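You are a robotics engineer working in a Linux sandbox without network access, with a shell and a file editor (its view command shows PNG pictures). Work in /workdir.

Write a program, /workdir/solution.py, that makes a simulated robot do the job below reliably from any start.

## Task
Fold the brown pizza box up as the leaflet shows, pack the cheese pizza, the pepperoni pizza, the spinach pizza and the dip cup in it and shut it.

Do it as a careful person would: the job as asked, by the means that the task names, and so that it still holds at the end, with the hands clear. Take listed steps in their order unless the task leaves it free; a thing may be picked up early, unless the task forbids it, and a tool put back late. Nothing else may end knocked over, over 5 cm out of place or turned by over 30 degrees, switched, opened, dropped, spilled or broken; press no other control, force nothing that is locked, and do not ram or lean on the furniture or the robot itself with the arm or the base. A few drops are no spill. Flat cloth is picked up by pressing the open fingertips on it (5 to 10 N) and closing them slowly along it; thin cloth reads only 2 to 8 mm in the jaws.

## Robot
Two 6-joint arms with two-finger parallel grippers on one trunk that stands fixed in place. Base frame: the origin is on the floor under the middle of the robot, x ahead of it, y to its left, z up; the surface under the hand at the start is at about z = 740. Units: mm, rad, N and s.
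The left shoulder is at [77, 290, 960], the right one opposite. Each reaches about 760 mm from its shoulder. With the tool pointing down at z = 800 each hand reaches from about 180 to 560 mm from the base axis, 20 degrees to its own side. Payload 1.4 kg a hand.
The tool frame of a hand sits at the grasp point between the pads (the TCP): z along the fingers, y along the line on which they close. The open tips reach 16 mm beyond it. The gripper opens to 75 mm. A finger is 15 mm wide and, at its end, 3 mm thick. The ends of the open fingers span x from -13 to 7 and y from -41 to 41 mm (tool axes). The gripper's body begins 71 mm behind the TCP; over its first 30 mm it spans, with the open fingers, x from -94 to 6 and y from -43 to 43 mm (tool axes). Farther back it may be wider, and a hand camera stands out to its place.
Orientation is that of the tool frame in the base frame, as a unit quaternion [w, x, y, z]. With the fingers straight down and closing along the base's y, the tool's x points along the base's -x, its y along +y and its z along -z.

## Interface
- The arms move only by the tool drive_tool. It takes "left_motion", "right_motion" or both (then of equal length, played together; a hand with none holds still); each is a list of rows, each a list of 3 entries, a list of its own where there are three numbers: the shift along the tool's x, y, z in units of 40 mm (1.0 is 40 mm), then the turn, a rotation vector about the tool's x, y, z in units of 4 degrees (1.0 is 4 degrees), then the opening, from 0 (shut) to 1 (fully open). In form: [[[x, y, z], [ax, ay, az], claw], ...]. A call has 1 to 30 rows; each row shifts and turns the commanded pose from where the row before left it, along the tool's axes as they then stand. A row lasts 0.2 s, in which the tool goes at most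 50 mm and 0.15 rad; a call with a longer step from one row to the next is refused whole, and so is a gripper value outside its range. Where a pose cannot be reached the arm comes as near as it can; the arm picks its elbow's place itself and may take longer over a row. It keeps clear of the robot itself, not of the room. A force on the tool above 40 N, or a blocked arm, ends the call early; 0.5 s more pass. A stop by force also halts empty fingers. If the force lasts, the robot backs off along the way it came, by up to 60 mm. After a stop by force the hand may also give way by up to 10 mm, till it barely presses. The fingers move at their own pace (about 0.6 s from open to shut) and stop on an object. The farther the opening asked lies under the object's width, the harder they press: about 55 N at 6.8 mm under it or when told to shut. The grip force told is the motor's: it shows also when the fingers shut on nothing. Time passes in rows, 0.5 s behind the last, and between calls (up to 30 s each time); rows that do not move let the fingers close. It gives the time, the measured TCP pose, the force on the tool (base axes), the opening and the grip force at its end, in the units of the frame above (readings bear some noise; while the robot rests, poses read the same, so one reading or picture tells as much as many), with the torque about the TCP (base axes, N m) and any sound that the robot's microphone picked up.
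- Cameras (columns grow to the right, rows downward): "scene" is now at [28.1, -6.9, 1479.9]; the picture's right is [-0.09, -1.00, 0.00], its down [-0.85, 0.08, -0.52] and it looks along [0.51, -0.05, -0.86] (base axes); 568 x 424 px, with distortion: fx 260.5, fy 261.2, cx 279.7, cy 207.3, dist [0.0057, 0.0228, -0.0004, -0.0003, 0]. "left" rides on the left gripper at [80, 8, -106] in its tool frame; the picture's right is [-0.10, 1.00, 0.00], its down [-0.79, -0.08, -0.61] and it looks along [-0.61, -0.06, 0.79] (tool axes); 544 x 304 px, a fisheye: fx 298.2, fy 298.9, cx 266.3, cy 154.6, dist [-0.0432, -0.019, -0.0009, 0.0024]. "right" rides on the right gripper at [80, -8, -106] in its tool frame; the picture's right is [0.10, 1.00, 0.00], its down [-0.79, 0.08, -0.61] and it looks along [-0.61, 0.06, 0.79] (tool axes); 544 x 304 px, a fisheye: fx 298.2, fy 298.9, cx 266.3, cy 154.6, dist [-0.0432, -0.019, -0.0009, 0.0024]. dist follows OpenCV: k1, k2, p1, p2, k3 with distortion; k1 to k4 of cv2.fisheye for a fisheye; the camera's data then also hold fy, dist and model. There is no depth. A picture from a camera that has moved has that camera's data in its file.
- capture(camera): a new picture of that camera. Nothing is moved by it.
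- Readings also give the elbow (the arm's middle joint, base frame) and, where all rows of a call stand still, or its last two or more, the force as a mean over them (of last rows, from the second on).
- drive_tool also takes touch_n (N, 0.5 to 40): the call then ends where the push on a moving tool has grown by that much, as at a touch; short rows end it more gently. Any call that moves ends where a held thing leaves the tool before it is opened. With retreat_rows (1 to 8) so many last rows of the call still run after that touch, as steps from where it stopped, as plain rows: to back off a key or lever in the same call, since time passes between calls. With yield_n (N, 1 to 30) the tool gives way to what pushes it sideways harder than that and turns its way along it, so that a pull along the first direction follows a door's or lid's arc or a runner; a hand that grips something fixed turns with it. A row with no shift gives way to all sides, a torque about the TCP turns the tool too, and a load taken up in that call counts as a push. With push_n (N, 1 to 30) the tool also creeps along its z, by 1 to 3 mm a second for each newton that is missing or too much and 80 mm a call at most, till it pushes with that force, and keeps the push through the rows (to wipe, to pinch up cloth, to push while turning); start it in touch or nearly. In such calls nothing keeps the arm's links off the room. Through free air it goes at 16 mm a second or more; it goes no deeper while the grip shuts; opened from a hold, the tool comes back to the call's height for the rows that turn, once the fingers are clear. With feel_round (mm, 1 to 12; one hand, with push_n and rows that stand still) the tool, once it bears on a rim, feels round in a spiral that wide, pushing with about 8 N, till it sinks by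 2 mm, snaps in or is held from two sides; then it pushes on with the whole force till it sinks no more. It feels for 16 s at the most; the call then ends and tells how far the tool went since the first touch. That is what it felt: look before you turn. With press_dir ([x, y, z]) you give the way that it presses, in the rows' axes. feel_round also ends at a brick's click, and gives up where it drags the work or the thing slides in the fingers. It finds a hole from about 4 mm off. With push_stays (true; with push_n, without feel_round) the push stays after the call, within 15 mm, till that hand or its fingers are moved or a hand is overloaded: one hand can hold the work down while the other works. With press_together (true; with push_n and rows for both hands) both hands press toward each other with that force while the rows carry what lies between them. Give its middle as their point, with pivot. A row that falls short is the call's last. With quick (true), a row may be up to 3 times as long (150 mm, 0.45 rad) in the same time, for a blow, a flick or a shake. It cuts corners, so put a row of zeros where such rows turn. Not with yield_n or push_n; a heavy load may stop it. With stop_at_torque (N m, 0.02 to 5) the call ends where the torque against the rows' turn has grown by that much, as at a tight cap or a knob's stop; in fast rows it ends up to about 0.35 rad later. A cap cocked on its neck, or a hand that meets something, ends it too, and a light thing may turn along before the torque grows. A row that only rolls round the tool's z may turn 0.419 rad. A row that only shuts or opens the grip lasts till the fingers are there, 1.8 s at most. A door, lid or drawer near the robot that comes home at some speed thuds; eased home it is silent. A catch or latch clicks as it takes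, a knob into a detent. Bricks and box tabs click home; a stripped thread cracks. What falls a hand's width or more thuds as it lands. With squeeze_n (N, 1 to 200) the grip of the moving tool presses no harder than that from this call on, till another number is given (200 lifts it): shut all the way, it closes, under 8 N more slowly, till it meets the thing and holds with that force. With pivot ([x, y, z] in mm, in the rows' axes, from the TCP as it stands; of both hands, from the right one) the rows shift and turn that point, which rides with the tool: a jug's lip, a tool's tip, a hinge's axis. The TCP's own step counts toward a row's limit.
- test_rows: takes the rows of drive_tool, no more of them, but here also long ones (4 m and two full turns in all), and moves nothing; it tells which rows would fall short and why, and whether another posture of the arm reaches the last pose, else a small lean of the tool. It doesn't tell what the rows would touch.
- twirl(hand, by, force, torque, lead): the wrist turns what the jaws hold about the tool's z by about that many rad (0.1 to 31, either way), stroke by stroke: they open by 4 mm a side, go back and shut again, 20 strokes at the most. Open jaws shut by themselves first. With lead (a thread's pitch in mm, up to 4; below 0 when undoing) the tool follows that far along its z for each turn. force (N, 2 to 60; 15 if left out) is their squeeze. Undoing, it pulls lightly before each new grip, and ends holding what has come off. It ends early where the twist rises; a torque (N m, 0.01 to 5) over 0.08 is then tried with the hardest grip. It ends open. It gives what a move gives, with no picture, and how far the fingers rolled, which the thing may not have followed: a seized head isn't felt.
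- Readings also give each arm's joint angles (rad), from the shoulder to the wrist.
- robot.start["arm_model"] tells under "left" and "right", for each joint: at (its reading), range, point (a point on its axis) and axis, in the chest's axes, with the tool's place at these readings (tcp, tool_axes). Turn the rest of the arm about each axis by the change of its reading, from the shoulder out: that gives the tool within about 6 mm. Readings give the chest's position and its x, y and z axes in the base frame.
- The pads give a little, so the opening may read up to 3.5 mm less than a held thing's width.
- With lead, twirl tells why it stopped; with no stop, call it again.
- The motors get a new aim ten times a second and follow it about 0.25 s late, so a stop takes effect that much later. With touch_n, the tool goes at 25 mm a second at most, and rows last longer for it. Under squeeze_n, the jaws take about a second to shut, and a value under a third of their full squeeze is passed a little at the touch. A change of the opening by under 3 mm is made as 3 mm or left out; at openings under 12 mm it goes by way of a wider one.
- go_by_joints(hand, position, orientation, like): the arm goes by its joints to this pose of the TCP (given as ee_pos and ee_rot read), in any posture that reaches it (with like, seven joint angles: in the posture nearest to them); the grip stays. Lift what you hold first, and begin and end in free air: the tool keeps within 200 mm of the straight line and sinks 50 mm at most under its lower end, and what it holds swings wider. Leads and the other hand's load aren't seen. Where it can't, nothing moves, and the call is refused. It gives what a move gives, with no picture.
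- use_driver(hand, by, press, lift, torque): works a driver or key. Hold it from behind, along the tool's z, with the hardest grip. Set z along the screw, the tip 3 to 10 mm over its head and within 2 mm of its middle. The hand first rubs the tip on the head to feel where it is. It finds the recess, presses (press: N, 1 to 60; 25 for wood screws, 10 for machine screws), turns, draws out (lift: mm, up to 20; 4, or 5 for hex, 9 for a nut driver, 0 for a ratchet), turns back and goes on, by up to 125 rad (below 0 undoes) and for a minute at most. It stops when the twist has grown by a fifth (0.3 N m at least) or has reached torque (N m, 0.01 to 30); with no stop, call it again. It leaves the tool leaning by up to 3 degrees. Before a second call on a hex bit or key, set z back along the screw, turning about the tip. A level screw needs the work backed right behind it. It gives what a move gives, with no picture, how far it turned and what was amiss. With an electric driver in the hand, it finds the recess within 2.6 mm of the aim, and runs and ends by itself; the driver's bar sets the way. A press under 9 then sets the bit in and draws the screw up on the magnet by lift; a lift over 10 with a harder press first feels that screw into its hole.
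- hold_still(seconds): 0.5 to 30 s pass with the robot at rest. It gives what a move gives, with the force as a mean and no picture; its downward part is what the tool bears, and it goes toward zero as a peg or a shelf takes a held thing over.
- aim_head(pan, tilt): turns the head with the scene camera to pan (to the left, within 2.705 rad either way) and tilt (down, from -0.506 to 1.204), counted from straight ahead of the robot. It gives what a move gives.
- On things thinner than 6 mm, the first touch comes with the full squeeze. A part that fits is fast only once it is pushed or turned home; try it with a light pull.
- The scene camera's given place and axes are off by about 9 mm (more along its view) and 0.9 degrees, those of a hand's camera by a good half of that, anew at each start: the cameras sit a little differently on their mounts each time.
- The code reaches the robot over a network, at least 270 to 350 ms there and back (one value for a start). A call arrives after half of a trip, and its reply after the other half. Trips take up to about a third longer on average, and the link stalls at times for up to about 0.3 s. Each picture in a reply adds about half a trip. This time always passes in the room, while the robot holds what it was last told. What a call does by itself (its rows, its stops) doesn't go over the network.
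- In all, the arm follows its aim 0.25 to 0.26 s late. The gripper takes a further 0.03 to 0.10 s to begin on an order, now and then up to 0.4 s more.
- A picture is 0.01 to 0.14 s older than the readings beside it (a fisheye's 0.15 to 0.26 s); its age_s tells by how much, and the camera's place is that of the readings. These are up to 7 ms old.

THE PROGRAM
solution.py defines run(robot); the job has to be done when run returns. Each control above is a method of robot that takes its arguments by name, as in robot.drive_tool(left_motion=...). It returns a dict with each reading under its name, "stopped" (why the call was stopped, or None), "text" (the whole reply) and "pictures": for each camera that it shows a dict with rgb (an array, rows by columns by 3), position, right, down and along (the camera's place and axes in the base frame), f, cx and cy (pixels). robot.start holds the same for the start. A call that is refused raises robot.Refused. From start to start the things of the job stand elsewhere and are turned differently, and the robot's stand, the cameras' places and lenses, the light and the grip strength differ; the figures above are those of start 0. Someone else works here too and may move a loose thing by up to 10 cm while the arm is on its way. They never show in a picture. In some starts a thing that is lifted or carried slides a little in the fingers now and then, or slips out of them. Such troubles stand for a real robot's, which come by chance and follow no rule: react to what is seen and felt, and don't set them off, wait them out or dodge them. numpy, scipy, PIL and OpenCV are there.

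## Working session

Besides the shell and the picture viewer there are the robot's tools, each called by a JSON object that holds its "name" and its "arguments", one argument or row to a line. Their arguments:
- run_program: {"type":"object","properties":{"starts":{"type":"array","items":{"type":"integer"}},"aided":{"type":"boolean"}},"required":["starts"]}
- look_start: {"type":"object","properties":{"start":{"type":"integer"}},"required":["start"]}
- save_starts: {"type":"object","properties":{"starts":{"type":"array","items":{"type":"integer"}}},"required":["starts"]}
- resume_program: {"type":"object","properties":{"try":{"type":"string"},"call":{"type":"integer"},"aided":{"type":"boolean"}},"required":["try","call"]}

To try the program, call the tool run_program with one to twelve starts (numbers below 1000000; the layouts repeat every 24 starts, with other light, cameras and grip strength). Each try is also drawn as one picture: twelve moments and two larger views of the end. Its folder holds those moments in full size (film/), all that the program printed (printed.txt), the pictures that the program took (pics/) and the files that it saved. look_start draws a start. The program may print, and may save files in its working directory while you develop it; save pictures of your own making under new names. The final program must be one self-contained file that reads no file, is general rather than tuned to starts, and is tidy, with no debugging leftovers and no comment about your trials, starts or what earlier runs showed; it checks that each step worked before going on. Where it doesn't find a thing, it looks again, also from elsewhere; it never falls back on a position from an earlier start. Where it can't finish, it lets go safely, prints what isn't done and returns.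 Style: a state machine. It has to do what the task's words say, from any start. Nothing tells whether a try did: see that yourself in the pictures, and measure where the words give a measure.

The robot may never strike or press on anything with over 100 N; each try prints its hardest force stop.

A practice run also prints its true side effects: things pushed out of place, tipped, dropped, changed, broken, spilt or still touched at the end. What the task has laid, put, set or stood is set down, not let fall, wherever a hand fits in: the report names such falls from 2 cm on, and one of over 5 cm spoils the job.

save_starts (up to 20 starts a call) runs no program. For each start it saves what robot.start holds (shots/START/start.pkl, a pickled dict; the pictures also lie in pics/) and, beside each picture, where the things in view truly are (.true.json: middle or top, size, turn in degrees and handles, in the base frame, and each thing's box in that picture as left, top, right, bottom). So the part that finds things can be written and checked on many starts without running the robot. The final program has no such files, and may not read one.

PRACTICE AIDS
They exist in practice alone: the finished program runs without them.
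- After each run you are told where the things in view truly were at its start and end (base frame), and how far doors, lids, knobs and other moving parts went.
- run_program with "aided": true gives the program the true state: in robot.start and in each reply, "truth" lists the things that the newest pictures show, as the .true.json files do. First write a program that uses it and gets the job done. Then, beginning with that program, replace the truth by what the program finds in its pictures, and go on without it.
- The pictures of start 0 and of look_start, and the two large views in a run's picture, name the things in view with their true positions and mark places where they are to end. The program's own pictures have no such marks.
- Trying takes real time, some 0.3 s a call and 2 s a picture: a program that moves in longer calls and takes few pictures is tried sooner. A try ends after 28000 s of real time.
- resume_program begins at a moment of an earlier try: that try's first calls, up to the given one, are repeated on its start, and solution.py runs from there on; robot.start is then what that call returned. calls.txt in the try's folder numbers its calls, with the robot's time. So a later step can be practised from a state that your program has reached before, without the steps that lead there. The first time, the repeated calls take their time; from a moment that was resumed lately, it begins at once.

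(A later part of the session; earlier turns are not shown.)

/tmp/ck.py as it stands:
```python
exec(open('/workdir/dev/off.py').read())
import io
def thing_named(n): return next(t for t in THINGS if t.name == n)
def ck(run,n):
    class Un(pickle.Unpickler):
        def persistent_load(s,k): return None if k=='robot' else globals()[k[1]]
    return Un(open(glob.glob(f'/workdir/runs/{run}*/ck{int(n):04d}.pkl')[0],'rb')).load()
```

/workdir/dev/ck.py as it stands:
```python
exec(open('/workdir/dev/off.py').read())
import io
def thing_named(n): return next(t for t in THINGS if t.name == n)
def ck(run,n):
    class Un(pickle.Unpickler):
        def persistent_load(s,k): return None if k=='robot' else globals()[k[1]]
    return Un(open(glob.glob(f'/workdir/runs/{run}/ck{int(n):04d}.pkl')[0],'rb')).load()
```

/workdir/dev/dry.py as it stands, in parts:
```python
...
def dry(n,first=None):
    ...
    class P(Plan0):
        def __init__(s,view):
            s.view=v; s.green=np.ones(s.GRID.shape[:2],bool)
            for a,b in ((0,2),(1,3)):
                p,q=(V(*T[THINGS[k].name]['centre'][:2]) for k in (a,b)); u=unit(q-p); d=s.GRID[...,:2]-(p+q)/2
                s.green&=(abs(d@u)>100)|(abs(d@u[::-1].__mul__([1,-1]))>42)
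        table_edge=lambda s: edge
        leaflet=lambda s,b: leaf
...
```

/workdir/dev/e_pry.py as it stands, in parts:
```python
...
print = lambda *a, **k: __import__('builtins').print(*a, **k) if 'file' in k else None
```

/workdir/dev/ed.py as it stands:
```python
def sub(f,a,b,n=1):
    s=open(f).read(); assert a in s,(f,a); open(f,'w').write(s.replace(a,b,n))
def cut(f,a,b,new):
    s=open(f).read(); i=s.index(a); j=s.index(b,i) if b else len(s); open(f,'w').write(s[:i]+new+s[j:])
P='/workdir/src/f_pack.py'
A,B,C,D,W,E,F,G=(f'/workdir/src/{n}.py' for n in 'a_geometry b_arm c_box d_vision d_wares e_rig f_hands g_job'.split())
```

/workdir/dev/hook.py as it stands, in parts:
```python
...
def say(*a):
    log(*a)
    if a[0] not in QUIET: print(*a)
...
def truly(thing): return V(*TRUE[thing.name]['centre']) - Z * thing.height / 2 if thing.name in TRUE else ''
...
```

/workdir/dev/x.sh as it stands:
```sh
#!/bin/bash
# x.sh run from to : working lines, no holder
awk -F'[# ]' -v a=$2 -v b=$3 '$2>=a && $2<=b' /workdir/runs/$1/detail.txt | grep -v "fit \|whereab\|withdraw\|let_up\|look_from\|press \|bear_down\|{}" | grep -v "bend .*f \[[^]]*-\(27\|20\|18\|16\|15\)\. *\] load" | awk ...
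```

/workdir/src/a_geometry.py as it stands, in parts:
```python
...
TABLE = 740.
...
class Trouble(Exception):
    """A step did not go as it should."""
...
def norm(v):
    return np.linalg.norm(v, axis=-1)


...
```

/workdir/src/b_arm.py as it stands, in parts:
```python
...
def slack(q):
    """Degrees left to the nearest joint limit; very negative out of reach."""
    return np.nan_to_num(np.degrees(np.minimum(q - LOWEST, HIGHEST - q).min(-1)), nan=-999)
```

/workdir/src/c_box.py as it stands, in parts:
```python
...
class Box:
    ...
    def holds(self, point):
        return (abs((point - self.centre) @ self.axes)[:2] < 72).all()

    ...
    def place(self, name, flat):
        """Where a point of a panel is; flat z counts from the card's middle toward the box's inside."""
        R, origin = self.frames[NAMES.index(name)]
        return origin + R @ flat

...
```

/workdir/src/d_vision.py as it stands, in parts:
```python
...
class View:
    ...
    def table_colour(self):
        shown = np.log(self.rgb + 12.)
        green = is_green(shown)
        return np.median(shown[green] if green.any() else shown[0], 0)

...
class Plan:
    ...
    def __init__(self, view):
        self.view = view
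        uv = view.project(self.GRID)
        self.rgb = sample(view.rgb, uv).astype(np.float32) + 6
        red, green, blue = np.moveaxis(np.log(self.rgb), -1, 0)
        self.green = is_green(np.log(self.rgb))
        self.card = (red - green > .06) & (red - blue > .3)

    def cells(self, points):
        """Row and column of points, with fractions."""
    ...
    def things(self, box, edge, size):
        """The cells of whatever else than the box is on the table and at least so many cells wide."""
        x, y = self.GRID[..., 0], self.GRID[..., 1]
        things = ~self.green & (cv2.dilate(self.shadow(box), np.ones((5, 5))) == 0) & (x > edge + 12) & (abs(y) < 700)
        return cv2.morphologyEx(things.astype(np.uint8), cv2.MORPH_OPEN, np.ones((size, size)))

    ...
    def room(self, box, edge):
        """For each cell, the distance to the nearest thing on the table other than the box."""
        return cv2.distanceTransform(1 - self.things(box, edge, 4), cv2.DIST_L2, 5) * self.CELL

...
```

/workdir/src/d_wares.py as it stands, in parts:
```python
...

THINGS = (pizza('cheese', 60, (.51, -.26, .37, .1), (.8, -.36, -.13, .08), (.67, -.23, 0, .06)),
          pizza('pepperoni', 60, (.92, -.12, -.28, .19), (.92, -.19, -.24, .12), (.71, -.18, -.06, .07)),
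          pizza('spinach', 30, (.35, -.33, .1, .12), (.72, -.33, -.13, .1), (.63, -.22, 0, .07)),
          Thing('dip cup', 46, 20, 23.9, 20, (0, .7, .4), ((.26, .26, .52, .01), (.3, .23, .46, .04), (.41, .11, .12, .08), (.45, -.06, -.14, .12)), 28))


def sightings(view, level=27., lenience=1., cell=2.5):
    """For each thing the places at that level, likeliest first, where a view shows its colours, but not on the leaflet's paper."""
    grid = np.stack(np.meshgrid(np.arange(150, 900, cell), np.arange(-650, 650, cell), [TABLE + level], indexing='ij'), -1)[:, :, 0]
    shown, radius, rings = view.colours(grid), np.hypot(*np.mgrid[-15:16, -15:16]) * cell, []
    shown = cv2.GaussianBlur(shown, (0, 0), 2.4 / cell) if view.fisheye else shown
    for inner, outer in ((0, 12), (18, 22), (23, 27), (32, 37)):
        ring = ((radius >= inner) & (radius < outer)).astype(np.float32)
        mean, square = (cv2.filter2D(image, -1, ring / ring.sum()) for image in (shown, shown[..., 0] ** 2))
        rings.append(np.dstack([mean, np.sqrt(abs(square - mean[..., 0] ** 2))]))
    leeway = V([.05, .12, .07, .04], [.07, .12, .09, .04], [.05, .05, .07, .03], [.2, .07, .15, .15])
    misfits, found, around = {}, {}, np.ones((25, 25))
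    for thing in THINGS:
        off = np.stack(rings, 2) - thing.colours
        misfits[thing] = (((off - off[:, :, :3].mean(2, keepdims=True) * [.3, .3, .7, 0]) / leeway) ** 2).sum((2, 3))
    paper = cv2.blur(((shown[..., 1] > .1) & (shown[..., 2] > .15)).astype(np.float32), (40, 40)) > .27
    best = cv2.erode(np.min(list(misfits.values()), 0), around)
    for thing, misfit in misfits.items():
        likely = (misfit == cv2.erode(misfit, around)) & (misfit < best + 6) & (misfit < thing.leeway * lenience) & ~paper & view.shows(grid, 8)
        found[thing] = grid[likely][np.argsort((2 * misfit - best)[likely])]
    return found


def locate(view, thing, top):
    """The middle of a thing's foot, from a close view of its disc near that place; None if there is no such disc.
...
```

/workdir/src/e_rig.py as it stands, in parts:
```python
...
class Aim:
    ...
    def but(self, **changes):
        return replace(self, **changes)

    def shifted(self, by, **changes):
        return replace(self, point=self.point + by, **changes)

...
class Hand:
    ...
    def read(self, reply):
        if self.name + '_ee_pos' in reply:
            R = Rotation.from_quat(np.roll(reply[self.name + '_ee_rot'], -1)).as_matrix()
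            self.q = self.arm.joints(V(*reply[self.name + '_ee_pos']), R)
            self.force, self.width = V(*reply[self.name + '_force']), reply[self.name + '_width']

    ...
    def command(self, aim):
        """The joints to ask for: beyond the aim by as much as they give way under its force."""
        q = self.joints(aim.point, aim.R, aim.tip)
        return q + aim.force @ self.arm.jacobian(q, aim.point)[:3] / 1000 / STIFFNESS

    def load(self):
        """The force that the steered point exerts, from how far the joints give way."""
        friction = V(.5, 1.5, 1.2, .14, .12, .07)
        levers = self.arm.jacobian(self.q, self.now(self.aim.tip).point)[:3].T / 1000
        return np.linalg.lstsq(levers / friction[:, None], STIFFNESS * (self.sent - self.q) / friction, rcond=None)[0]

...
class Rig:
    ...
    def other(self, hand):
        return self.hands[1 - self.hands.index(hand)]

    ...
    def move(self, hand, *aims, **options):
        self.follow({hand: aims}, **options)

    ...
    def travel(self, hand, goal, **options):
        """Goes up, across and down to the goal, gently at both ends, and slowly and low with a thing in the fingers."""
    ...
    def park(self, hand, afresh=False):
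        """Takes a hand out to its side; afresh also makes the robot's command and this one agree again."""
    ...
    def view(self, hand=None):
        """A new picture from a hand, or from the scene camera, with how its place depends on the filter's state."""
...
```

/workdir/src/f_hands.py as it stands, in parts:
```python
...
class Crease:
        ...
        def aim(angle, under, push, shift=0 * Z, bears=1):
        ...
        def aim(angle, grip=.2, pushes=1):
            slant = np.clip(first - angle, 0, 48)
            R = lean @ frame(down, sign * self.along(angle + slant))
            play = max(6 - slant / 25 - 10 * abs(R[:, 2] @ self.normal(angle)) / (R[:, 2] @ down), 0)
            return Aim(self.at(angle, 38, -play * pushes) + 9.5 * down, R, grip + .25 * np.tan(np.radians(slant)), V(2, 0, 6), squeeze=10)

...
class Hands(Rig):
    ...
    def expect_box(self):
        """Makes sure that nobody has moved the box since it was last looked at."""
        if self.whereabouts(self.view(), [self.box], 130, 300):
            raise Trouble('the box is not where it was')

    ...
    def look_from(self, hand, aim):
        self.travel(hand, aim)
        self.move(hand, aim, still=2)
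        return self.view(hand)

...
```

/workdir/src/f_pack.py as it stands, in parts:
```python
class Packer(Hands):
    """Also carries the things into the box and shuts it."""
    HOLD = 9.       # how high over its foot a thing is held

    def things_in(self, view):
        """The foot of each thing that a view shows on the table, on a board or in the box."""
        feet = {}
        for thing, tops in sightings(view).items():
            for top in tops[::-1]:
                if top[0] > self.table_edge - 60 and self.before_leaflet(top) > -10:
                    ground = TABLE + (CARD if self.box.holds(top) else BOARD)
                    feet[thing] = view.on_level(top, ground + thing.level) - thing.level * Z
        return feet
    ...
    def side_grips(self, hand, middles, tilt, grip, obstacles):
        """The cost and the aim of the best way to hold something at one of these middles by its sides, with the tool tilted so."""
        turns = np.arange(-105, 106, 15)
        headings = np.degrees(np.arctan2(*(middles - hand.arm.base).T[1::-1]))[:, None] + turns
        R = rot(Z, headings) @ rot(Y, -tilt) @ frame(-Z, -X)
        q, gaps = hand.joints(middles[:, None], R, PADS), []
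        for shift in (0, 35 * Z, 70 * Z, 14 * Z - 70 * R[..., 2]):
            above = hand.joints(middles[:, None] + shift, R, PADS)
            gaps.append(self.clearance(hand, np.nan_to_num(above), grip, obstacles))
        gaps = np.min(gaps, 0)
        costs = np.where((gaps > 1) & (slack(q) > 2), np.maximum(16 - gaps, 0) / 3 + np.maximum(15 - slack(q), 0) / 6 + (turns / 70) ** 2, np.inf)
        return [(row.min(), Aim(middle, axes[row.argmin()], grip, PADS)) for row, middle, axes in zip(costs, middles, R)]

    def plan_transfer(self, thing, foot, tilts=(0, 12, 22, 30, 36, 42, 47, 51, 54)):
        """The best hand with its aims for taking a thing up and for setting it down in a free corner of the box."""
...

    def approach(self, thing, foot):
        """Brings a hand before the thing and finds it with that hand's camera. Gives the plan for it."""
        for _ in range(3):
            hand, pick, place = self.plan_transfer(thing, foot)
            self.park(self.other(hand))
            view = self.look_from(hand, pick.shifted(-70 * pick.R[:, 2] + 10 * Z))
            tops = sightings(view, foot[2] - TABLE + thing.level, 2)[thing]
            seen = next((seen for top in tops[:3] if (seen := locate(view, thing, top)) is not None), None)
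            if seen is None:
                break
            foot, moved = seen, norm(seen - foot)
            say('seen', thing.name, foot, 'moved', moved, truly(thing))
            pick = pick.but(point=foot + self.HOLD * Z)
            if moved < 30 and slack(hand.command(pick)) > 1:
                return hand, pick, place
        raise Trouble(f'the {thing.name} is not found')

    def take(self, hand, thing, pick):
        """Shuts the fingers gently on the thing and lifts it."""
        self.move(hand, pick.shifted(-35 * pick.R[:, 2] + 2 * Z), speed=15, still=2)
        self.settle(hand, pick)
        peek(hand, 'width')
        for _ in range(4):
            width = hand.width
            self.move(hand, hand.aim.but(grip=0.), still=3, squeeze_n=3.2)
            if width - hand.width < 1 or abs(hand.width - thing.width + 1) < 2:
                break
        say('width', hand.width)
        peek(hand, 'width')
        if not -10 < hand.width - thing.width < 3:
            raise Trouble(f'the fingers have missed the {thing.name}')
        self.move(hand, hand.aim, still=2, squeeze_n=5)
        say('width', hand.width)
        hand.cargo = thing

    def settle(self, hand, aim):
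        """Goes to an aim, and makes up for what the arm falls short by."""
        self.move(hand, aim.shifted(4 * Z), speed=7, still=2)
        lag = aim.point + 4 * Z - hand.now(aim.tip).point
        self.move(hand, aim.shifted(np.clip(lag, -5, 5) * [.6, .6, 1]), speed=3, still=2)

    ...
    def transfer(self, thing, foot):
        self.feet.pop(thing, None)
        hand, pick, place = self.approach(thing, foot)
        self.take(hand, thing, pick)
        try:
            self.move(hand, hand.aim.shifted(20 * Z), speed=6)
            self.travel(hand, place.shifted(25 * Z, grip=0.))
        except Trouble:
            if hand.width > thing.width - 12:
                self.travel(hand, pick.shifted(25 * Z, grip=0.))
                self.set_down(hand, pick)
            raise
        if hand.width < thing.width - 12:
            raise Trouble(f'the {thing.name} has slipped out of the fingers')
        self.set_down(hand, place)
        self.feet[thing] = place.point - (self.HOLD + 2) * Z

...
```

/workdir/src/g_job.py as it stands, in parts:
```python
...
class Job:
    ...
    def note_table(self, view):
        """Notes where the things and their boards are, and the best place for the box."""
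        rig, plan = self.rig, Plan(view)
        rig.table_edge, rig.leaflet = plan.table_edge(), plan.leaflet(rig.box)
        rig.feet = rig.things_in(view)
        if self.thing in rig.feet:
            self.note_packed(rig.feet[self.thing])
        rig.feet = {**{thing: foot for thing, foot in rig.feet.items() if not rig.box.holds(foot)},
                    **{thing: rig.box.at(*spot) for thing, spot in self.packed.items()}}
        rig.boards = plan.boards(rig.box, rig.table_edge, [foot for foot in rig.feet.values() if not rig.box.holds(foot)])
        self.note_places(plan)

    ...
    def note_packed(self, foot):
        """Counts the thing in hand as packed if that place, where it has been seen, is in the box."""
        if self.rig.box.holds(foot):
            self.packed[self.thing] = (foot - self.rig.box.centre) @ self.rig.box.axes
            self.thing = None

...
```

View /tmp/m.png

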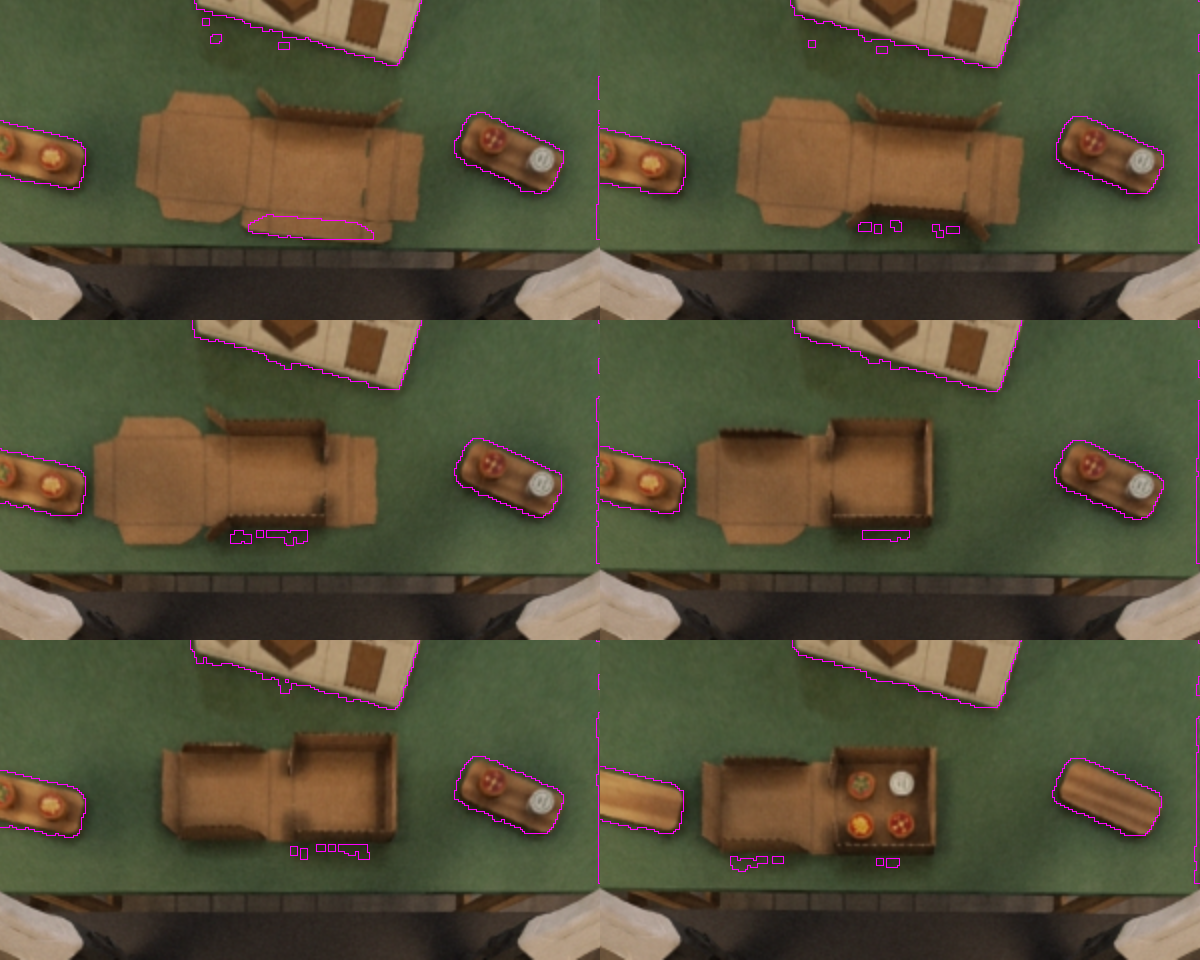

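```bash
cd /workdir; cat > /tmp/e2.py <<'E'
exec(open('/workdir/dev/ed.py').read())
sub(D,'''        self.card = (red - green > .06) & (red - blue > .3)
''','''        self.card = (red - green > .06) & (red - blue > .3)
        self.bare = self.green | (red - green < .08) & (green < view.table_colour[1] - .1)
''')
sub(D,"things = ~self.green & (cv2","things = ~self.bare & (cv2")
sub(D,"1 - self.things(box, edge, 4)","1 - self.things(box, edge, 7)")
sub('/workdir/dev/dry.py',"        table_edge=lambda s: edge","            s.bare=s.green\n        table_edge=lambda s: edge")
E
python3 /tmp/e2.py; cat dev/off.py | head -20; for s in 6 7 13 3; do grep "place " runs/085_start$s/detail.txt | awk '{gsub(/[\[\]]/," "); printf "%s:%s ", $1, $6}'; echo; done; cat /tmp/sd.txt
```

```text
import json, glob, pickle, time, os
from PIL import Image
for f in sorted(glob.glob('/workdir/src/[a-z]_*.py')): exec(open(f).read())
np.set_printoptions(precision=1, suppress=True, linewidth=200)
def loadpic(f):
    d=json.load(open(f.replace('.png','.json'))); d['rgb']=np.array(Image.open(f).convert('RGB')); return d
def start(s): return pickle.load(open(f'/workdir/shots/{s}/start.pkl','rb'))
def truth(s):
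    th={}
    for c in ['scene','left','right']:
        for t in json.load(open(f'/workdir/shots/{s}/pics/000_{c}.true.json'))['things']: th[t['name']]=t
    return th
def truebox(t):
    y=t['yaw']; return Box(*t['centre'][:2],y,1) if abs(y)<90 else Box(*t['centre'][:2],y%360-180,-1)
def draw(v,box,sc=2):
    im=cv2.resize(v.rgb,None,fx=sc,fy=sc,interpolation=cv2.INTER_CUBIC); idx,pt,n,backed=v.outline(box); uv=v.project(pt)
    for p,k in zip(uv,backed): cv2.circle(im,(int((p[0]+.5)*sc),int((p[1]+.5)*sc)),1,(0,255,255) if k else (255,0,255),-1)
    return im
def tile(ims,cols,f='/tmp/m.png'):
    ims=list(ims); h=max(i.shape[0] for i in ims); w=max(i.shape[1] for i in ims); W=np.zeros((h*((len(ims)+cols-1)//cols),w*cols,3),np.uint8)
#47:24 #67:24 #93:24 #122:24 #149:24 #176:21 #202:24 #241:24 #269:24 #294:24 #324:24 #339:24 #367:24 #394:24 #430:0 #461:0 #491:0 #518:0 #556:0 #589:0 #623:0 #654:0 #689:0 #715:0 #733:0 #751:0 #769:0 #786:0 #805:0 #824:179 
#47:28 #66:22 #86:22 #111:22 #138:25 #165:25 #204:30 #231:28 #252:28 #277:20 #306:20 #334:21 #369:0 #401:0 #428:0 #456:0 #495:0 #529:0 #562:0 #588:0 #598:0 #607:0 #617:0 #635:0 #653:0 #669:0 #698:5 
#47:9 #66:9 #97:6 #126:6 #159:9 #188:9 #216:9 #252:9 #282:9 #308:9 #335:9 #372:9 #402:9 #430:9 #468:9 #499:9 #536:0 #562:0 #580:0 #598:0 #615:0 #636:0 #663:0 #701:0 
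#47:63 #68:58 #100:63 #134:51 #161:51 #188:51 #223:18 #255:3 #281:3 #302:3 #322:3 #340:3 #360:3 #378:3 #397:3 #432:3 #452:3 #473:3 #501:3 #531:3 #561:3 #590:3 
2376
```

```bash
cd /workdir; cat > dev/se.py <<'E'
import pickle,numpy as np
np.set_printoptions(precision=2,suppress=True,linewidth=200)
D=pickle.load(open('/tmp/sd.pkl','rb'))
for k,name in enumerate(['cheese','pepp','spin','cup']):
    P=[d for d in D if d[1]==k and d[2]==k]; N=[d for d in D if d[1]==k and d[2]<0]
    X=np.array([d[4] for d in P]); m=np.array([d[5] for d in P]); n=np.array([d[5] for d in N])
    print(name,len(P),len(N),'pos pct',np.percentile(m,[10,50,90,97,100]),'neg',np.percentile(n,[0,2,10,25]))
    print(' mean',X.mean(0).ravel()); print(' sd  ',X.std(0).ravel())
    Xn=np.array([d[4] for d in N if d[5]<45]); 
    if len(Xn): print(' negm',Xn.mean(0).ravel(),len(Xn)); print(' negs',Xn.std(0).ravel())
    print(' worst',[(d[0],round(float(d[5])),int(d[3])) for d in sorted(P,key=lambda d:-d[5])[:6]])
E
python3 dev/se.py
```

```text
cheese 98 634 pos pct [  6.15  13.62  24.51  30.37 220.21] neg [21.38 25.45 32.02 37.61]
 mean [ 0.5  -0.31  0.49  0.08  0.82 -0.33 -0.07  0.12  0.7  -0.19 -0.01  0.09  0.55 -0.11 -0.06  0.1 ]
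 sd   [0.05 0.19 0.1  0.02 0.1  0.16 0.14 0.03 0.06 0.07 0.14 0.02 0.05 0.07 0.2  0.05]
 negm [ 0.53 -0.08  0.16  0.03  0.56 -0.12 -0.02  0.05  0.55 -0.12 -0.06  0.07  0.49 -0.09 -0.05  0.16] 337
 negs [0.03 0.05 0.14 0.03 0.04 0.05 0.16 0.03 0.04 0.05 0.15 0.03 0.07 0.04 0.14 0.08]
 worst [('shot5', 220, 0), ('shot9', 35, 0), ('shot39', 33, 0), ('shot7', 30, 0), ('085_start7:588', 28, 1), ('085_start7:635', 28, 1)]
pepp 100 31 pos pct [  5.66  11.    23.43  97.73 154.8 ] neg [ 8.3  17.41 24.03 25.26]
 mean [ 0.88 -0.08 -0.19  0.21  0.9  -0.14 -0.24  0.14  0.69 -0.13 -0.08  0.08  0.53 -0.09 -0.17  0.12]
 sd   [0.09 0.13 0.13 0.04 0.12 0.11 0.14 0.04 0.07 0.08 0.15 0.02 0.07 0.08 0.19 0.06]
 negm [ 0.79 -0.27 -0.25  0.18  0.63 -0.23 -0.12  0.14  0.59 -0.19 -0.07  0.12  0.61 -0.16 -0.16  0.15] 31
 negs [0.03 0.08 0.13 0.03 0.04 0.06 0.15 0.02 0.03 0.05 0.13 0.01 0.04 0.04 0.16 0.03]
 worst [('shot7', 155, 0), ('shot43', 138, 0), ('shot32', 104, 0), ('shot5', 98, 0), ('shot20', 68, 0), ('shot28', 49, 0)]
spin 98 714 pos pct [  4.77   8.52  20.43  25.64 201.76] neg [25.22 32.11 37.16 43.41]
 mean [ 0.33 -0.27  0.19  0.11  0.71 -0.25 -0.06  0.12  0.67 -0.19  0.01  0.08  0.54 -0.14 -0.02  0.13]
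 sd   [0.04 0.14 0.13 0.03 0.07 0.12 0.15 0.03 0.05 0.08 0.16 0.02 0.06 0.07 0.21 0.06]
 negm [ 0.52 -0.08  0.11  0.03  0.56 -0.12 -0.01  0.06  0.55 -0.11 -0.01  0.06  0.5  -0.09 -0.01  0.15] 218
 negs [0.03 0.05 0.17 0.02 0.03 0.05 0.19 0.03 0.03 0.04 0.18 0.03 0.06 0.04 0.13 0.06]
 worst [('shot5', 202, 0), ('085_start22:757', 27, 1), ('085_start22:736', 26, 1), ('085_start22:720', 26, 1), ('085_start6:786', 25, 1), ('085_start6:769', 24, 1)]
cup 100 601 pos pct [  1.3    3.04  13.01  67.19 116.45] neg [ 8.47 24.24 30.46 35.79]
 mean [ 0.26  0.27  0.54  0.01  0.31  0.25  0.46  0.04  0.41  0.13  0.15  0.09  0.48 -0.04 -0.06  0.12]
 sd   [0.04 0.07 0.24 0.01 0.03 0.06 0.26 0.02 0.02 0.05 0.21 0.01 0.06 0.07 0.22 0.07]
 negm [ 0.42  0.05  0.21  0.01  0.42  0.04  0.1   0.04  0.41  0.03 -0.04  0.08  0.36  0.03 -0.14  0.14] 390
 negs [0.09 0.12 0.19 0.01 0.09 0.1  0.2  0.02 0.08 0.09 0.2  0.03 0.09 0.07 0.23 0.06]
 worst [('shot18', 116, 0), ('shot5', 84, 0), ('shot7', 77, 0), ('shot43', 67, 0), ('shot28', 50, 0), ('shot10', 28, 0)]
```

```bash
cd /workdir; cat > dev/se.py <<'E'
import pickle,numpy as np
np.set_printoptions(precision=1,suppress=True,linewidth=200)
D=pickle.load(open('/tmp/sd.pkl','rb'))
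V=lambda *a: np.array(a,float)
lee=V([.05, .12, .07, .04], [.07, .12, .09, .04], [.05, .05, .07, .03], [.2, .07, .15, .15])
def mis(X,c):
    off=X-V(*c); return (((off-off[:,:3].mean(1,keepdims=True)*[.3,.3,.7,0])/lee)**2).sum((1,2))
o=(.5,-.12,-.1,.12)
T=[((.5,-.29,.44,.09),(.81,-.34,-.1,.1),(.69,-.21,0,.08),o),((.92, -.12, -.28, .19), (.92, -.19, -.24, .12), (.71, -.18, -.06, .07),o),((.34,-.3,.15,.12),(.72,-.29,-.09,.11),(.65,-.2,0,.08),o),((.26, .26, .52, .01), (.3, .23, .46, .04), (.41, .11, .12, .08), (.45, -.06, -.14, .12))]
Bd=((.52,-.08,.1,.03),(.54,-.1,.02,.04),(.54,-.1,-.02,.06),(.48,-.08,-.05,.14))
for k,name in enumerate(['cheese','pepp','spin','cup']):
    P=[d for d in D if d[1]==k and d[2]==k]; N=[d for d in D if d[1]==k and d[2]<0]
    X=np.array([d[4] for d in P]); Y=np.array([d[4] for d in N])
    m,n=mis(X,T[k]),mis(Y,T[k]); mb,nb=mis(X,Bd),mis(Y,Bd)
    print(name,'pos',np.percentile(m,[10,50,90,97]),'margin',np.percentile(mb-m,[2,4,10,50]),'| neg',np.percentile(n,[0,2,10]),'margin',np.percentile(nb-n,[50,90,98,100]))
    print('   surviving neg',[(N[i][0],round(n[i]),round(nb[i]),N[i][6][:2].round().tolist()) for i in np.argsort(n) if n[i]<nb[i]][:5])
E
python3 dev/se.py
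```

```text
cheese pos [ 4.1 10.4 17.1 25.1] margin [ 6.8 15.5 26.1 59. ] | neg [20.9 26.  36.3] margin [-47.1 -25.6  -7.7  25.7]
   surviving neg [('085_start6:769', 21, 46, [452.0, -42.0]), ('085_start6:786', 21, 47, [452.0, -42.0]), ('085_start6:824', 21, 41, [452.0, -10.0]), ('085_start6:805', 23, 47, [452.0, -5.0]), ('085_start1:551', 23, 44, [435.0, 18.0])]
pepp pos [ 5.7 11.  23.4 97.7] margin [-19.6  24.7  32.2  80. ] | neg [ 8.3 17.4 24. ] margin [36.7 51.  57.  59. ]
   surviving neg [('shot28', 8, 64, [628.0, -530.0]), ('085_start22:757', 23, 83, [335.0, -18.0]), ('085_start22:720', 24, 62, [368.0, -15.0]), ('085_start22:736', 24, 65, [368.0, -15.0]), ('085_start22:778', 24, 61, [360.0, 50.0])]
spin pos [ 3.9  6.9 16.1 21.1] margin [10.1 11.5 21.9 41.2] | neg [24.7 32.5 38.9] margin [-45.8 -30.7 -17.8  25.4]
   surviving neg [('shot44', 42, 44, [645.0, 645.0]), ('085_start13:598', 55, 77, [675.0, 645.0]), ('085_start13:562', 55, 75, [672.0, 642.0]), ('085_start13:636', 55, 76, [675.0, 648.0]), ('085_start13:615', 56, 78, [675.0, 645.0])]
cup pos [ 1.3  3.  13.  67.2] margin [-12.4  14.6  48.9  61.1] | neg [ 8.5 24.2 30.5] margin [-24.6  31.3  73.7  80.5]
   surviving neg [('shot28', 8, 71, [528.0, -495.0]), ('shot18', 12, 38, [670.0, 45.0]), ('shot40', 19, 42, [265.0, -298.0]), ('shot41', 20, 28, [268.0, 290.0]), ('shot40', 21, 30, [298.0, -360.0])]
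```

```bash
cd /workdir; cat > /tmp/e3.py <<'E'
exec(open('/workdir/dev/ed.py').read())
sub(W,"(.51, -.26, .37, .1), (.8, -.36, -.13, .08), (.67, -.23, 0, .06)","(.5, -.29, .44, .09), (.81, -.34, -.1, .1), (.69, -.21, 0, .08)")
sub(W,"(.35, -.33, .1, .12), (.72, -.33, -.13, .1), (.63, -.22, 0, .07)","(.34, -.3, .15, .12), (.72, -.29, -.09, .11), (.65, -.2, 0, .08)")
sub(W,"(.45, -.06, -.14, .12)), 28))\n","(.45, -.06, -.14, .12)), 28))\nWOOD = (.52, -.08, .1, .03), (.54, -.1, .02, .04), (.54, -.1, -.02, .06), (.48, -.08, -.05, .14)\n")
sub(W,"where a view shows its colours, but not on the leaflet's paper.","where a view shows its colours rather than those of bare wood,\n    but not on the leaflet's paper.")
sub(W,'''    misfits, found, around = {}, {}, np.ones((25, 25))
    for thing in THINGS:
        off = np.stack(rings, 2) - thing.colours
        misfits[thing] = (((off - off[:, :, :3].mean(2, keepdims=True) * [.3, .3, .7, 0]) / leeway) ** 2).sum((2, 3))
''','''
    def misfit_of(colours):
        off = np.stack(rings, 2) - colours
        return (((off - off[:, :, :3].mean(2, keepdims=True) * [.3, .3, .7, 0]) / leeway) ** 2).sum((2, 3))

    misfits, wood, found, around = {thing: misfit_of(thing.colours) for thing in THINGS}, misfit_of(WOOD), {}, np.ones((25, 25))
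''')
sub(W,"(misfit < best + 6) & (misfit < thing.leeway * lenience) & ~paper","(misfit < np.minimum(best + 6, wood)) & (misfit < thing.leeway * lenience) & ~paper")
sub(G,'''        rig.feet = rig.things_in(view)
        if self.thing in rig.feet:
            self.note_packed(rig.feet[self.thing])
''','''        laid = {thing: foot for thing, foot in rig.feet.items() if rig.box.holds(foot)}
        rig.feet = {**laid, **rig.things_in(view)}
        if self.thing in rig.feet and rig.box.holds(rig.feet[self.thing]):
            self.note_packed(laid.get(self.thing, rig.feet[self.thing]))
''')
sub(P,"for shift in (0, 35 * Z, 70 * Z, 14 * Z - 70 * R[..., 2]):","for shift in (0, 35 * Z, 70 * Z, 10 * Z + R @ self.LOOK):")
sub(P,"pick.shifted(-70 * pick.R[:, 2] + 10 * Z)","pick.shifted(10 * Z + pick.R @ self.LOOK)")
sub(P,"    HOLD = 9.       # how high over its foot a thing is held\n","    HOLD = 9.               # how high over its foot a thing is held\n    LOOK = V(24, 0, -66)    # from where, in the tool's axes, it is looked at before\n")
sub(P,'''            self.travel(hand, place.shifted(25 * Z, grip=0.))
''','''            self.travel(hand, place.shifted(25 * Z, grip=0.))
            self.expect_box()
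''')
E
python3 /tmp/e3.py; grep -n "missed" -B3 runs/085_start1/printed.txt | cut -c1-200; grep -n "seen\|disc\|width\|transfer" runs/085_start1/detail.txt | cut -c1-160 | head -24
```

```text
11-[377 wing] got 75/71
12-[412 wing] got 105/104
13-[444 flap] got 69/66
14:[482 pack] pack: the fingers have missed the cheese pizza
531:#482 transfer cheese pizza 0.1 left 0 [-41.  41.  14.] [-0.9 -0.4  0. ] [-0.7  0.7  0. ]
533:#485 disc cheese pizza 1.0 20.9 12.9
534:#485 disc green 0.0
535:#485 seen cheese pizza [501.7 484.2 752. ] moved 15.707209685200391 [494.  480.  751.5]
541:#490 width 0.0
548:#497 transfer cheese pizza 0.1 left 0 [-41.  41.  14.] [-1.  -0.1  0. ] [-0.7  0.7  0. ]
550:#500 disc cheese pizza 1.0 20.77 11.7
551:#500 disc green 0.0
552:#500 seen cheese pizza [458.  477.1 752. ] moved 14.818460165711237 [452.  474.  751.5]
558:#505 width 47.9
560:#506 width 47.9
561:#507 transfer l aim [ 64.4 497.5  39.7] off [-0.7 -0.6 -4.3] f [0. 0. 0.] load [ 0.7 -0.   4.7] F [ 0.8  0.2 -4.1] w 47.9 
570:#515 transfer pepperoni pizza 1.1 right 0 [-41. -37.  14.] [-1.   0.2  0. ] [-0.8 -0.6  0. ]
572:#518 disc pepperoni pizza 1.0 20.54 9.6
573:#518 disc green 0.0
574:#518 seen pepperoni pizza [ 492.3 -420.   752. ] moved 7.84218042043807 [ 490.  -421.   751.5]
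580:#523 width 48.3
582:#524 width 48.3
583:#525 transfer r aim [  74.7 -400.7   37.9] off [-0.   0.5 -4. ] f [0. 0. 0.] load [ 0.2 -0.2  5.6] F [ 0.9  1.4 -3.7] w 48.3 
592:#533 transfer spinach pizza 1.9 left 22 [41. 41. 14.] [-0.8 -0.4 -0.4] [-0.8 -0.4 -0.4]
594:#536 disc spinach pizza 0.96 21.08 14.0
595:#536 disc green 0.041666666666666664
596:#536 seen spinach pizza [401.  483.7 752. ] moved 6.329725057065499 [394.  481.  751.5]
602:#541 width 48.3
```

```bash
cd /workdir; cat > /tmp/e4.py <<'E'
exec(open('/workdir/dev/ed.py').read())
cut(P,"    def approach(self","        self.settle(hand, pick)\n",'''    def spot(self, hand, thing, foot, aim):
        """The foot of a thing that should be about there, as the hand's camera shows it from that aim."""
        view = self.look_from(hand, aim)
        for top in sightings(view, foot[2] - TABLE + thing.level, 2)[thing][:3]:
            if (seen := locate(view, thing, top)) is not None:
                say('seen', thing.name, seen, 'moved', norm(seen - foot), truly(thing))
                return seen
        raise Trouble(f'the {thing.name} is not found')

    def approach(self, thing, foot):
        """Brings a hand right before the thing, with a look from afar and one from there. Gives the plan for it."""
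        for _ in range(4):
            hand, pick, place = self.plan_transfer(thing, foot)
            self.park(self.other(hand))
            for offset, leeway in self.LOOKS:
                before, foot = foot, self.spot(hand, thing, foot, pick.shifted(pick.R @ offset + 8 * Z))
                pick = pick.but(point=foot + self.HOLD * Z)
                if norm(foot - before) > leeway or not slack(hand.command(pick)) > 1:
                    break
            else:
                return hand, pick, place
        raise Trouble(f'the {thing.name} does not stay in place')

    def take(self, hand, thing, pick):
        """Shuts the fingers gently on the thing."""
        self.move(hand, pick.shifted(-25 * pick.R[:, 2] + 4 * Z), speed=10)
''')
sub(P,"    HOLD = 9.               # how high over its foot a thing is held\n    LOOK = V(24, 0, -66)    # from where, in the tool's axes, it is looked at before\n",
"    HOLD = 9.                                           # how high over its foot a thing is held\n    LOOKS = (V(24, 0, -68), 30), (V(0, 0, -30), 10)     # from where it is looked at before (tool axes), and how far off it may be\n")
sub(P,"10 * Z + R @ self.LOOK)","8 * Z + R @ self.LOOKS[0][0])")
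E
python3 /tmp/e4.py; W=170 dev/x.sh 085_start6 805 832; grep "^#805 team" runs/085_start6/detail.txt | tail -1
```

```text
#805 place [428 -84 740] 0 21 326.0 708.0
#805 == lid t=2359
#805 team 6.2 left [0 347.3 50] [0.24, -0.37, -0.9] holder [0 -12 3] [0.17, 0.42, -0.89]
#809 land r [0 -12 0.3] off [0.2 1.8 2.6] f [0 0 0] load [1.3 0.7 -2.2] F [-1.3 -1.7 6.2]
#814 l [0 336.1 22.2] off [-1.8 1.8 -0.3] f [0 0 0] load [1 -0.7 0.7] F [-0.8 0.7 1.9]
#815 l [0 336.1 22.2] off [-1.3 -1.6 -0.3] f [0 0 0] load [0.1 1.4 2.5] F [0.4 -0.2 1.2]
#817 l [-0.3 258.5 187.6] off [0 0 0] f [0 0 0] load [0 0 0] F [6.8 -2.8 -1]
#817 r [-1.6 -10 16.8] off [0 0 0] f [0 0 0] load [0 0 0] F [-2.6 -3.8 15.4]
#824 place [454 -126 740] 179 402 322.0 708.0
#832 got 0/0 9/10
#832 {lid: 10}
#832 == lid t=2440
#805 team 6.2 left [ -0.  347.3  50. ] [0.24, -0.37, -0.9] holder [ -0. -12.   3.] [0.17, 0.42, -0.89]
```

```bash
cd /workdir; W=150 dev/x.sh 085_start22 778 828 | grep -v place; ls runs/085_start6 | grep -v "pkl$"; sed -n '/^81[0-9]/p' runs/085_start6/calls.txt | cut -c1-200
```

```text
#778 == lid t=2219
#778 team 4.6 left [0 351 48.3] [0.24, -0.43, -0.87] holder [0 -12 3] [0.17, 0.42, -0.89]
#782 land r [0 -12 0.3] off [-1 -0.5 2.9] f [0 0 0] load [1.6 2.3 -5] F [-0.7 -1.2 6.6]
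#786 l [0 337.6 21.5] off [0.7 2.6 1.8] f [0 0 0] load [1.2 -2.9 -5.8] F [-0.5 0.4 1.7]
#787 l [0 337.6 21.5] off [2.9 2 1.2] f [0 0 0] load [0.4 -1 -2.1] F [-3.3 -2.7 1.7]
#789 l [0 226 194.8] off [4.6 -1.7 -0.3] f [0 0 0] load [-1.7 -1.2 3.3] F [-3.9 3.8 -1.8]
#791 l [0 322.6 127.8] off [2.3 1.3 -1.8] f [0 0 0] load [-0.8 -0.1 4.1] F [0.6 -0.9 -3.2]
#793 l [0 309.4 10.3] off [-2.2 3.9 -1.1] f [0 0 0] load [2.9 -5.6 -6.6] F [2.8 3.6 -2.4]
#795 l [0 226.1 162.6] off [1.3 5.1 -3.6] f [0 -0.4 0.2] load [2.5 -4.8 0.3] F [1 1.4 0.2]
#797 l [0 130.1 42.7] off [1.1 2.8 5.2] f [0 -2.2 1.1] load [4.6 -13.6 -4.3] F [-1.4 5.7 4.9]
#798 l [0 94.8 54.6] off [1.9 -0.4 15.8] f [0 -3.9 -1] load [3.6 -18.8 -13.4] F [2.4 12.1 10.4]
#799 over {near back ear: 98, back wall: 65, lid: 61, far wing: 108, far back ear: 100}
#801 l [0 281.5 91.5] off [2.9 1 2.9] f [0 0 0] load [-0.2 -1.7 -1.9] F [-3.3 -4.2 2.9]
#813 got 35/26 29/40
#813 {lid: 40, far wing: 104}
#813 == shut t=2350
#817 shut l [0 176.3 77.7] off [-1.3 2.2 -2] f [0 0 0] load [5.5 -6 -1.3] F [2.3 2.1 -4.3]
#817 shut r [0 -100.4 36] off [-1.9 -2.2 0.5] f [0 0 0] load [0.5 2 -1.8] F [-3.6 -2.3 1]
#819 shut l [0 45.2 69.1] off [0.5 -10 18.1] f [0 -1.3 -3.7] load [4.1 -10.9 -23.1] F [-2.4 7 20.7]
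#819 shut r [0 -100.4 36] off [-1.8 -7.9 -3.3] f [0 1.3 0] load [0.5 5.1 0.7] F [-0.5 -3.3 2.3]
#819 slope [-15.3 141.5]
#820 shut l [0 45.2 53.5] off [-1 -16.9 28.2] f [0 -1.3 -3.7] load [6.1 -13.3 -29.6] F [-3.7 6.8 31.7]
#820 slope [-24.1 144.8]
#821 shut l [1.8 49.6 71.5] off [0 0 0] f [0 0 0] load [0 0 0] F [-4.2 7.7 16]
calls.txt
detail.txt
film
film.png
pics
printed.txt
solution.py
810 2372.1 s drive_tool
811 2373.7 s drive_tool
812 2374.1 s capture
813 2377.8 s drive_tool
814 2381.0 s drive_tool
815 2385.3 s drive_tool
816 2392.1 s drive_tool
817 2395.4 s drive_tool
818 2398.9 s drive_tool
819 2404.4 s drive_tool
```

```bash
cd /workdir; awk -F'[# ]' '$2>=805 && $2<=824' runs/085_start6/detail.txt | sed 's/  */ /g' | cut -c1-190; cat dev/pv.py; ls runs/085_start6/view08*; python3 dev/pv.py 085_start6 805 812 824 828
```

```text
#805 whereabouts [ 4. -8.] 0 45.0
#805 fit scene 0.99 [428.9 -49.6 -0.6] err [-4.1 0.4 0.4]
#805 place [428. -84. 740.] 0 21 326.0 708.0 {'chee': [390.0, -3.0, 743.0], 'pepp': [389.0, -78.0, 743.0], 'spin': [456.0, -6.0, 743.0], 'dip ': [462.0, -79.0, 743.0]}
#805 == lid t=2359
#805 team 6.2 left [ -0. 347.3 50. ] [0.24, -0.37, -0.9] holder [ -0. -12. 3.] [0.17, 0.42, -0.89]
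#807 land r aim [ -0. -12. 8.] off [0.7 1.7 0.7] f [0. 0. 0.] load [ 0.4 -0.3 1.7] F [-1.8 -0.9 2.9] w 0.0 
#808 land r aim [ -0. -12. 2.] off [0.3 1.5 1.5] f [0. 0. 0.] load [ 0.8 0.2 -0.4] F [-2.1 -1.7 3. ] w 0.0 
#809 land r aim [ -0. -12. 0.3] off [0.2 1.8 2.6] f [0. 0. 0.] load [ 1.3 0.7 -2.2] F [-1.3 -1.7 6.2] w 0.0 
#810 press r aim [ 0. -12. 2.9] off [-1.9 1.8 -1.6] f [ 0. 0. -15.] load [-0.5 -2.2 -9.1] F [ 1.8 0.5 14.7] w 0.0 
#811 bear_down r aim [ 0. -12. 1.3] off [-2.4 2.1 -0.5] f [ 0. 0. -15.] load [ 0. -1.7 -11.6] F [ 1.7 -1.1 17.4] w 0.0 
#812 whereabouts [ 0. -4.] 0.0 0.0
#814 bend l aim [ -0. 336.1 22.2] off [-1.8 1.8 -0.3] f [0. 0. 0.] load [ 1. -0.7 0.7] F [-0.8 0.7 1.9] w 44.5 
#814 bend r aim [ 0. -12. 1.3] off [-2.4 2.3 -0.5] f [ 0. 0. -15.] load [ -0.1 -1.8 -11.6] F [ 1. -0.5 16.1] w 0.0 
#815 bend l aim [ -0. 336.1 22.2] off [-1.3 -1.6 -0.3] f [0. 0. 0.] load [0.1 1.4 2.5] F [ 0.4 -0.2 1.2] w 2.7 
#815 bend r aim [ 0. -12. 1.3] off [-2.4 2.3 -0.5] f [ 0. 0. -15.] load [ -0.1 -1.8 -11.6] F [ 0.7 -0.3 15.4] w 0.0 
#817 bend l aim [ -0.3 258.5 187.6] off [0. 0. 0.] f [0. 0. 0.] load [0. 0. 0.] F [ 6.8 -2.8 -1. ] w 2.7 
#817 bend r aim [ -1.6 -10. 16.8] off [0. 0. 0.] f [0. 0. 0.] load [0. 0. 0.] F [-2.6 -3.8 15.4] w 0.0 
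#818 withdraw l aim [ -8.6 238.1 214.8] off [ 1. -2.1 2.7] f [0. 0. 0.] load [-0.8 1.8 -1.4] F [-6.1 5.1 -2.6] w 17.7 
#821 withdraw r aim [-10.6 -26.5 41.4] off [-4.1 -1.3 -9. ] f [0. 0. 0.] load [-2.2 -5. 18.8] F [ 5.1 2.7 -1.6] w 15.0 
#824 whereabouts [ 4. -4.] 6.0 224.5
#824 fit scene 1.00 [427.5 -50.6 -0.4] err [-5.5 -1.6 0.6]
#824 place [ 454. -126. 740.] 179 402 322.0 708.0 {'chee': [389.0, -4.0, 743.0], 'pepp': [388.0, -80.0, 743.0], 'spin': [454.0, -7.0, 743.0], 'dip ': [461.0, -79.0, 743.0]}
exec(open('/workdir/dev/off.py').read())
import sys
ims=[]
for n in sys.argv[2:]:
    d=pickle.load(open(f'/workdir/runs/{sys.argv[1]}/view{int(n):04d}.pkl','rb')); im=d['rgb']
    if not d['fisheye']: im=cv2.resize(im[110:310,90:450],None,fx=1.5,fy=1.5,interpolation=cv2.INTER_CUBIC)
    im=im.copy(); cv2.putText(im,n,(5,20),0,.7,(255,255,0),2); ims.append(im)
tile(ims,2 if len(ims)<5 else 3)
runs/085_start6/view0805.pkl
runs/085_start6/view0812.pkl
runs/085_start6/view0824.pkl
runs/085_start6/view0827.pkl
runs/085_start6/view0831.pklTraceback (most recent call last):
  File "/workdir/dev/pv.py", line 5, in <module>
    d=pickle.load(open(f'/workdir/runs/{sys.argv[1]}/view{int(n):04d}.pkl','rb')); im=d['rgb']
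                  ~~~~^^^^^^^^^^^^^^^^^^^^^^^^^^^^^^^^^^^^^^^^^^^^^^^^^^^^^^^^^^
FileNotFoundError: [Errno 2] No such file or directory: '/workdir/runs/085_start6/view0828.pkl'
```

```bash
cd /workdir; python3 dev/pv.py 085_start6 805 824 827 831; grep -n "^#8[23][0-9].*TRUE" runs/085_start6/detail.txt; grep -l "" runs/085_start6/*.txt; python3 - <<'E'
exec(open('/workdir/dev/ck.py').read())
for n in (805,832):
    j,s,T=ck('085_start6',n); print({k[16:]:(round(v['now']),v['call']) for k,v in T.items() if 'now' in v}); print({k:round(a) for k,a in j.rig.box.angles.items()})
E
```

```text
922:#832  TRUE [433. -49.  -1.] 0 {'lid': 10}
runs/085_start6/calls.txt
runs/085_start6/detail.txt
runs/085_start6/printed.txt
{'left front ear': (90, 717), 'left side': (90, 803), 'wall top': (80, 805), 'front wall': (90, 803), 'inner wall': (99, 803), 'left back ear': (5, 803), 'right front ear': (90, 771), 'back wall': (0, 803), 'left lid wing': (104, 805), 'lid flap': (75, 805), 'lid': (0, 805), 'right lid wing': (103, 802), 'right back ear': (82, 803), 'right side': (89, 803)}
{'base': 0, 'front wall': 91, 'wall top': 75, 'inner wall': 95, 'back wall': 0, 'lid': 0, 'flap': 68, 'near side': 90, 'near front ear': 90, 'near back ear': 91, 'near tab': 0, 'near wing': 105, 'far side': 90, 'far front ear': 90, 'far back ear': 83, 'far tab': 0, 'far wing': 103}
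{'left front ear': (90, 717), 'left side': (90, 831), 'wall top': (80, 831), 'front wall': (90, 821), 'inner wall': (99, 829), 'left back ear': (8, 831), 'right front ear': (90, 771), 'back wall': (0, 831), 'left lid wing': (104, 832), 'lid flap': (75, 832), 'lid': (10, 832), 'right lid wing': (103, 831), 'right back ear': (82, 831), 'right side': (89, 831)}
{'base': 0, 'front wall': 91, 'wall top': 75, 'inner wall': 95, 'back wall': 0, 'lid': 9, 'flap': 68, 'near side': 90, 'near front ear': 90, 'near back ear': 91, 'near tab': 0, 'near wing': 105, 'far side': 90, 'far front ear': 90, 'far back ear': 83, 'far tab': 0, 'far wing': 103}
```

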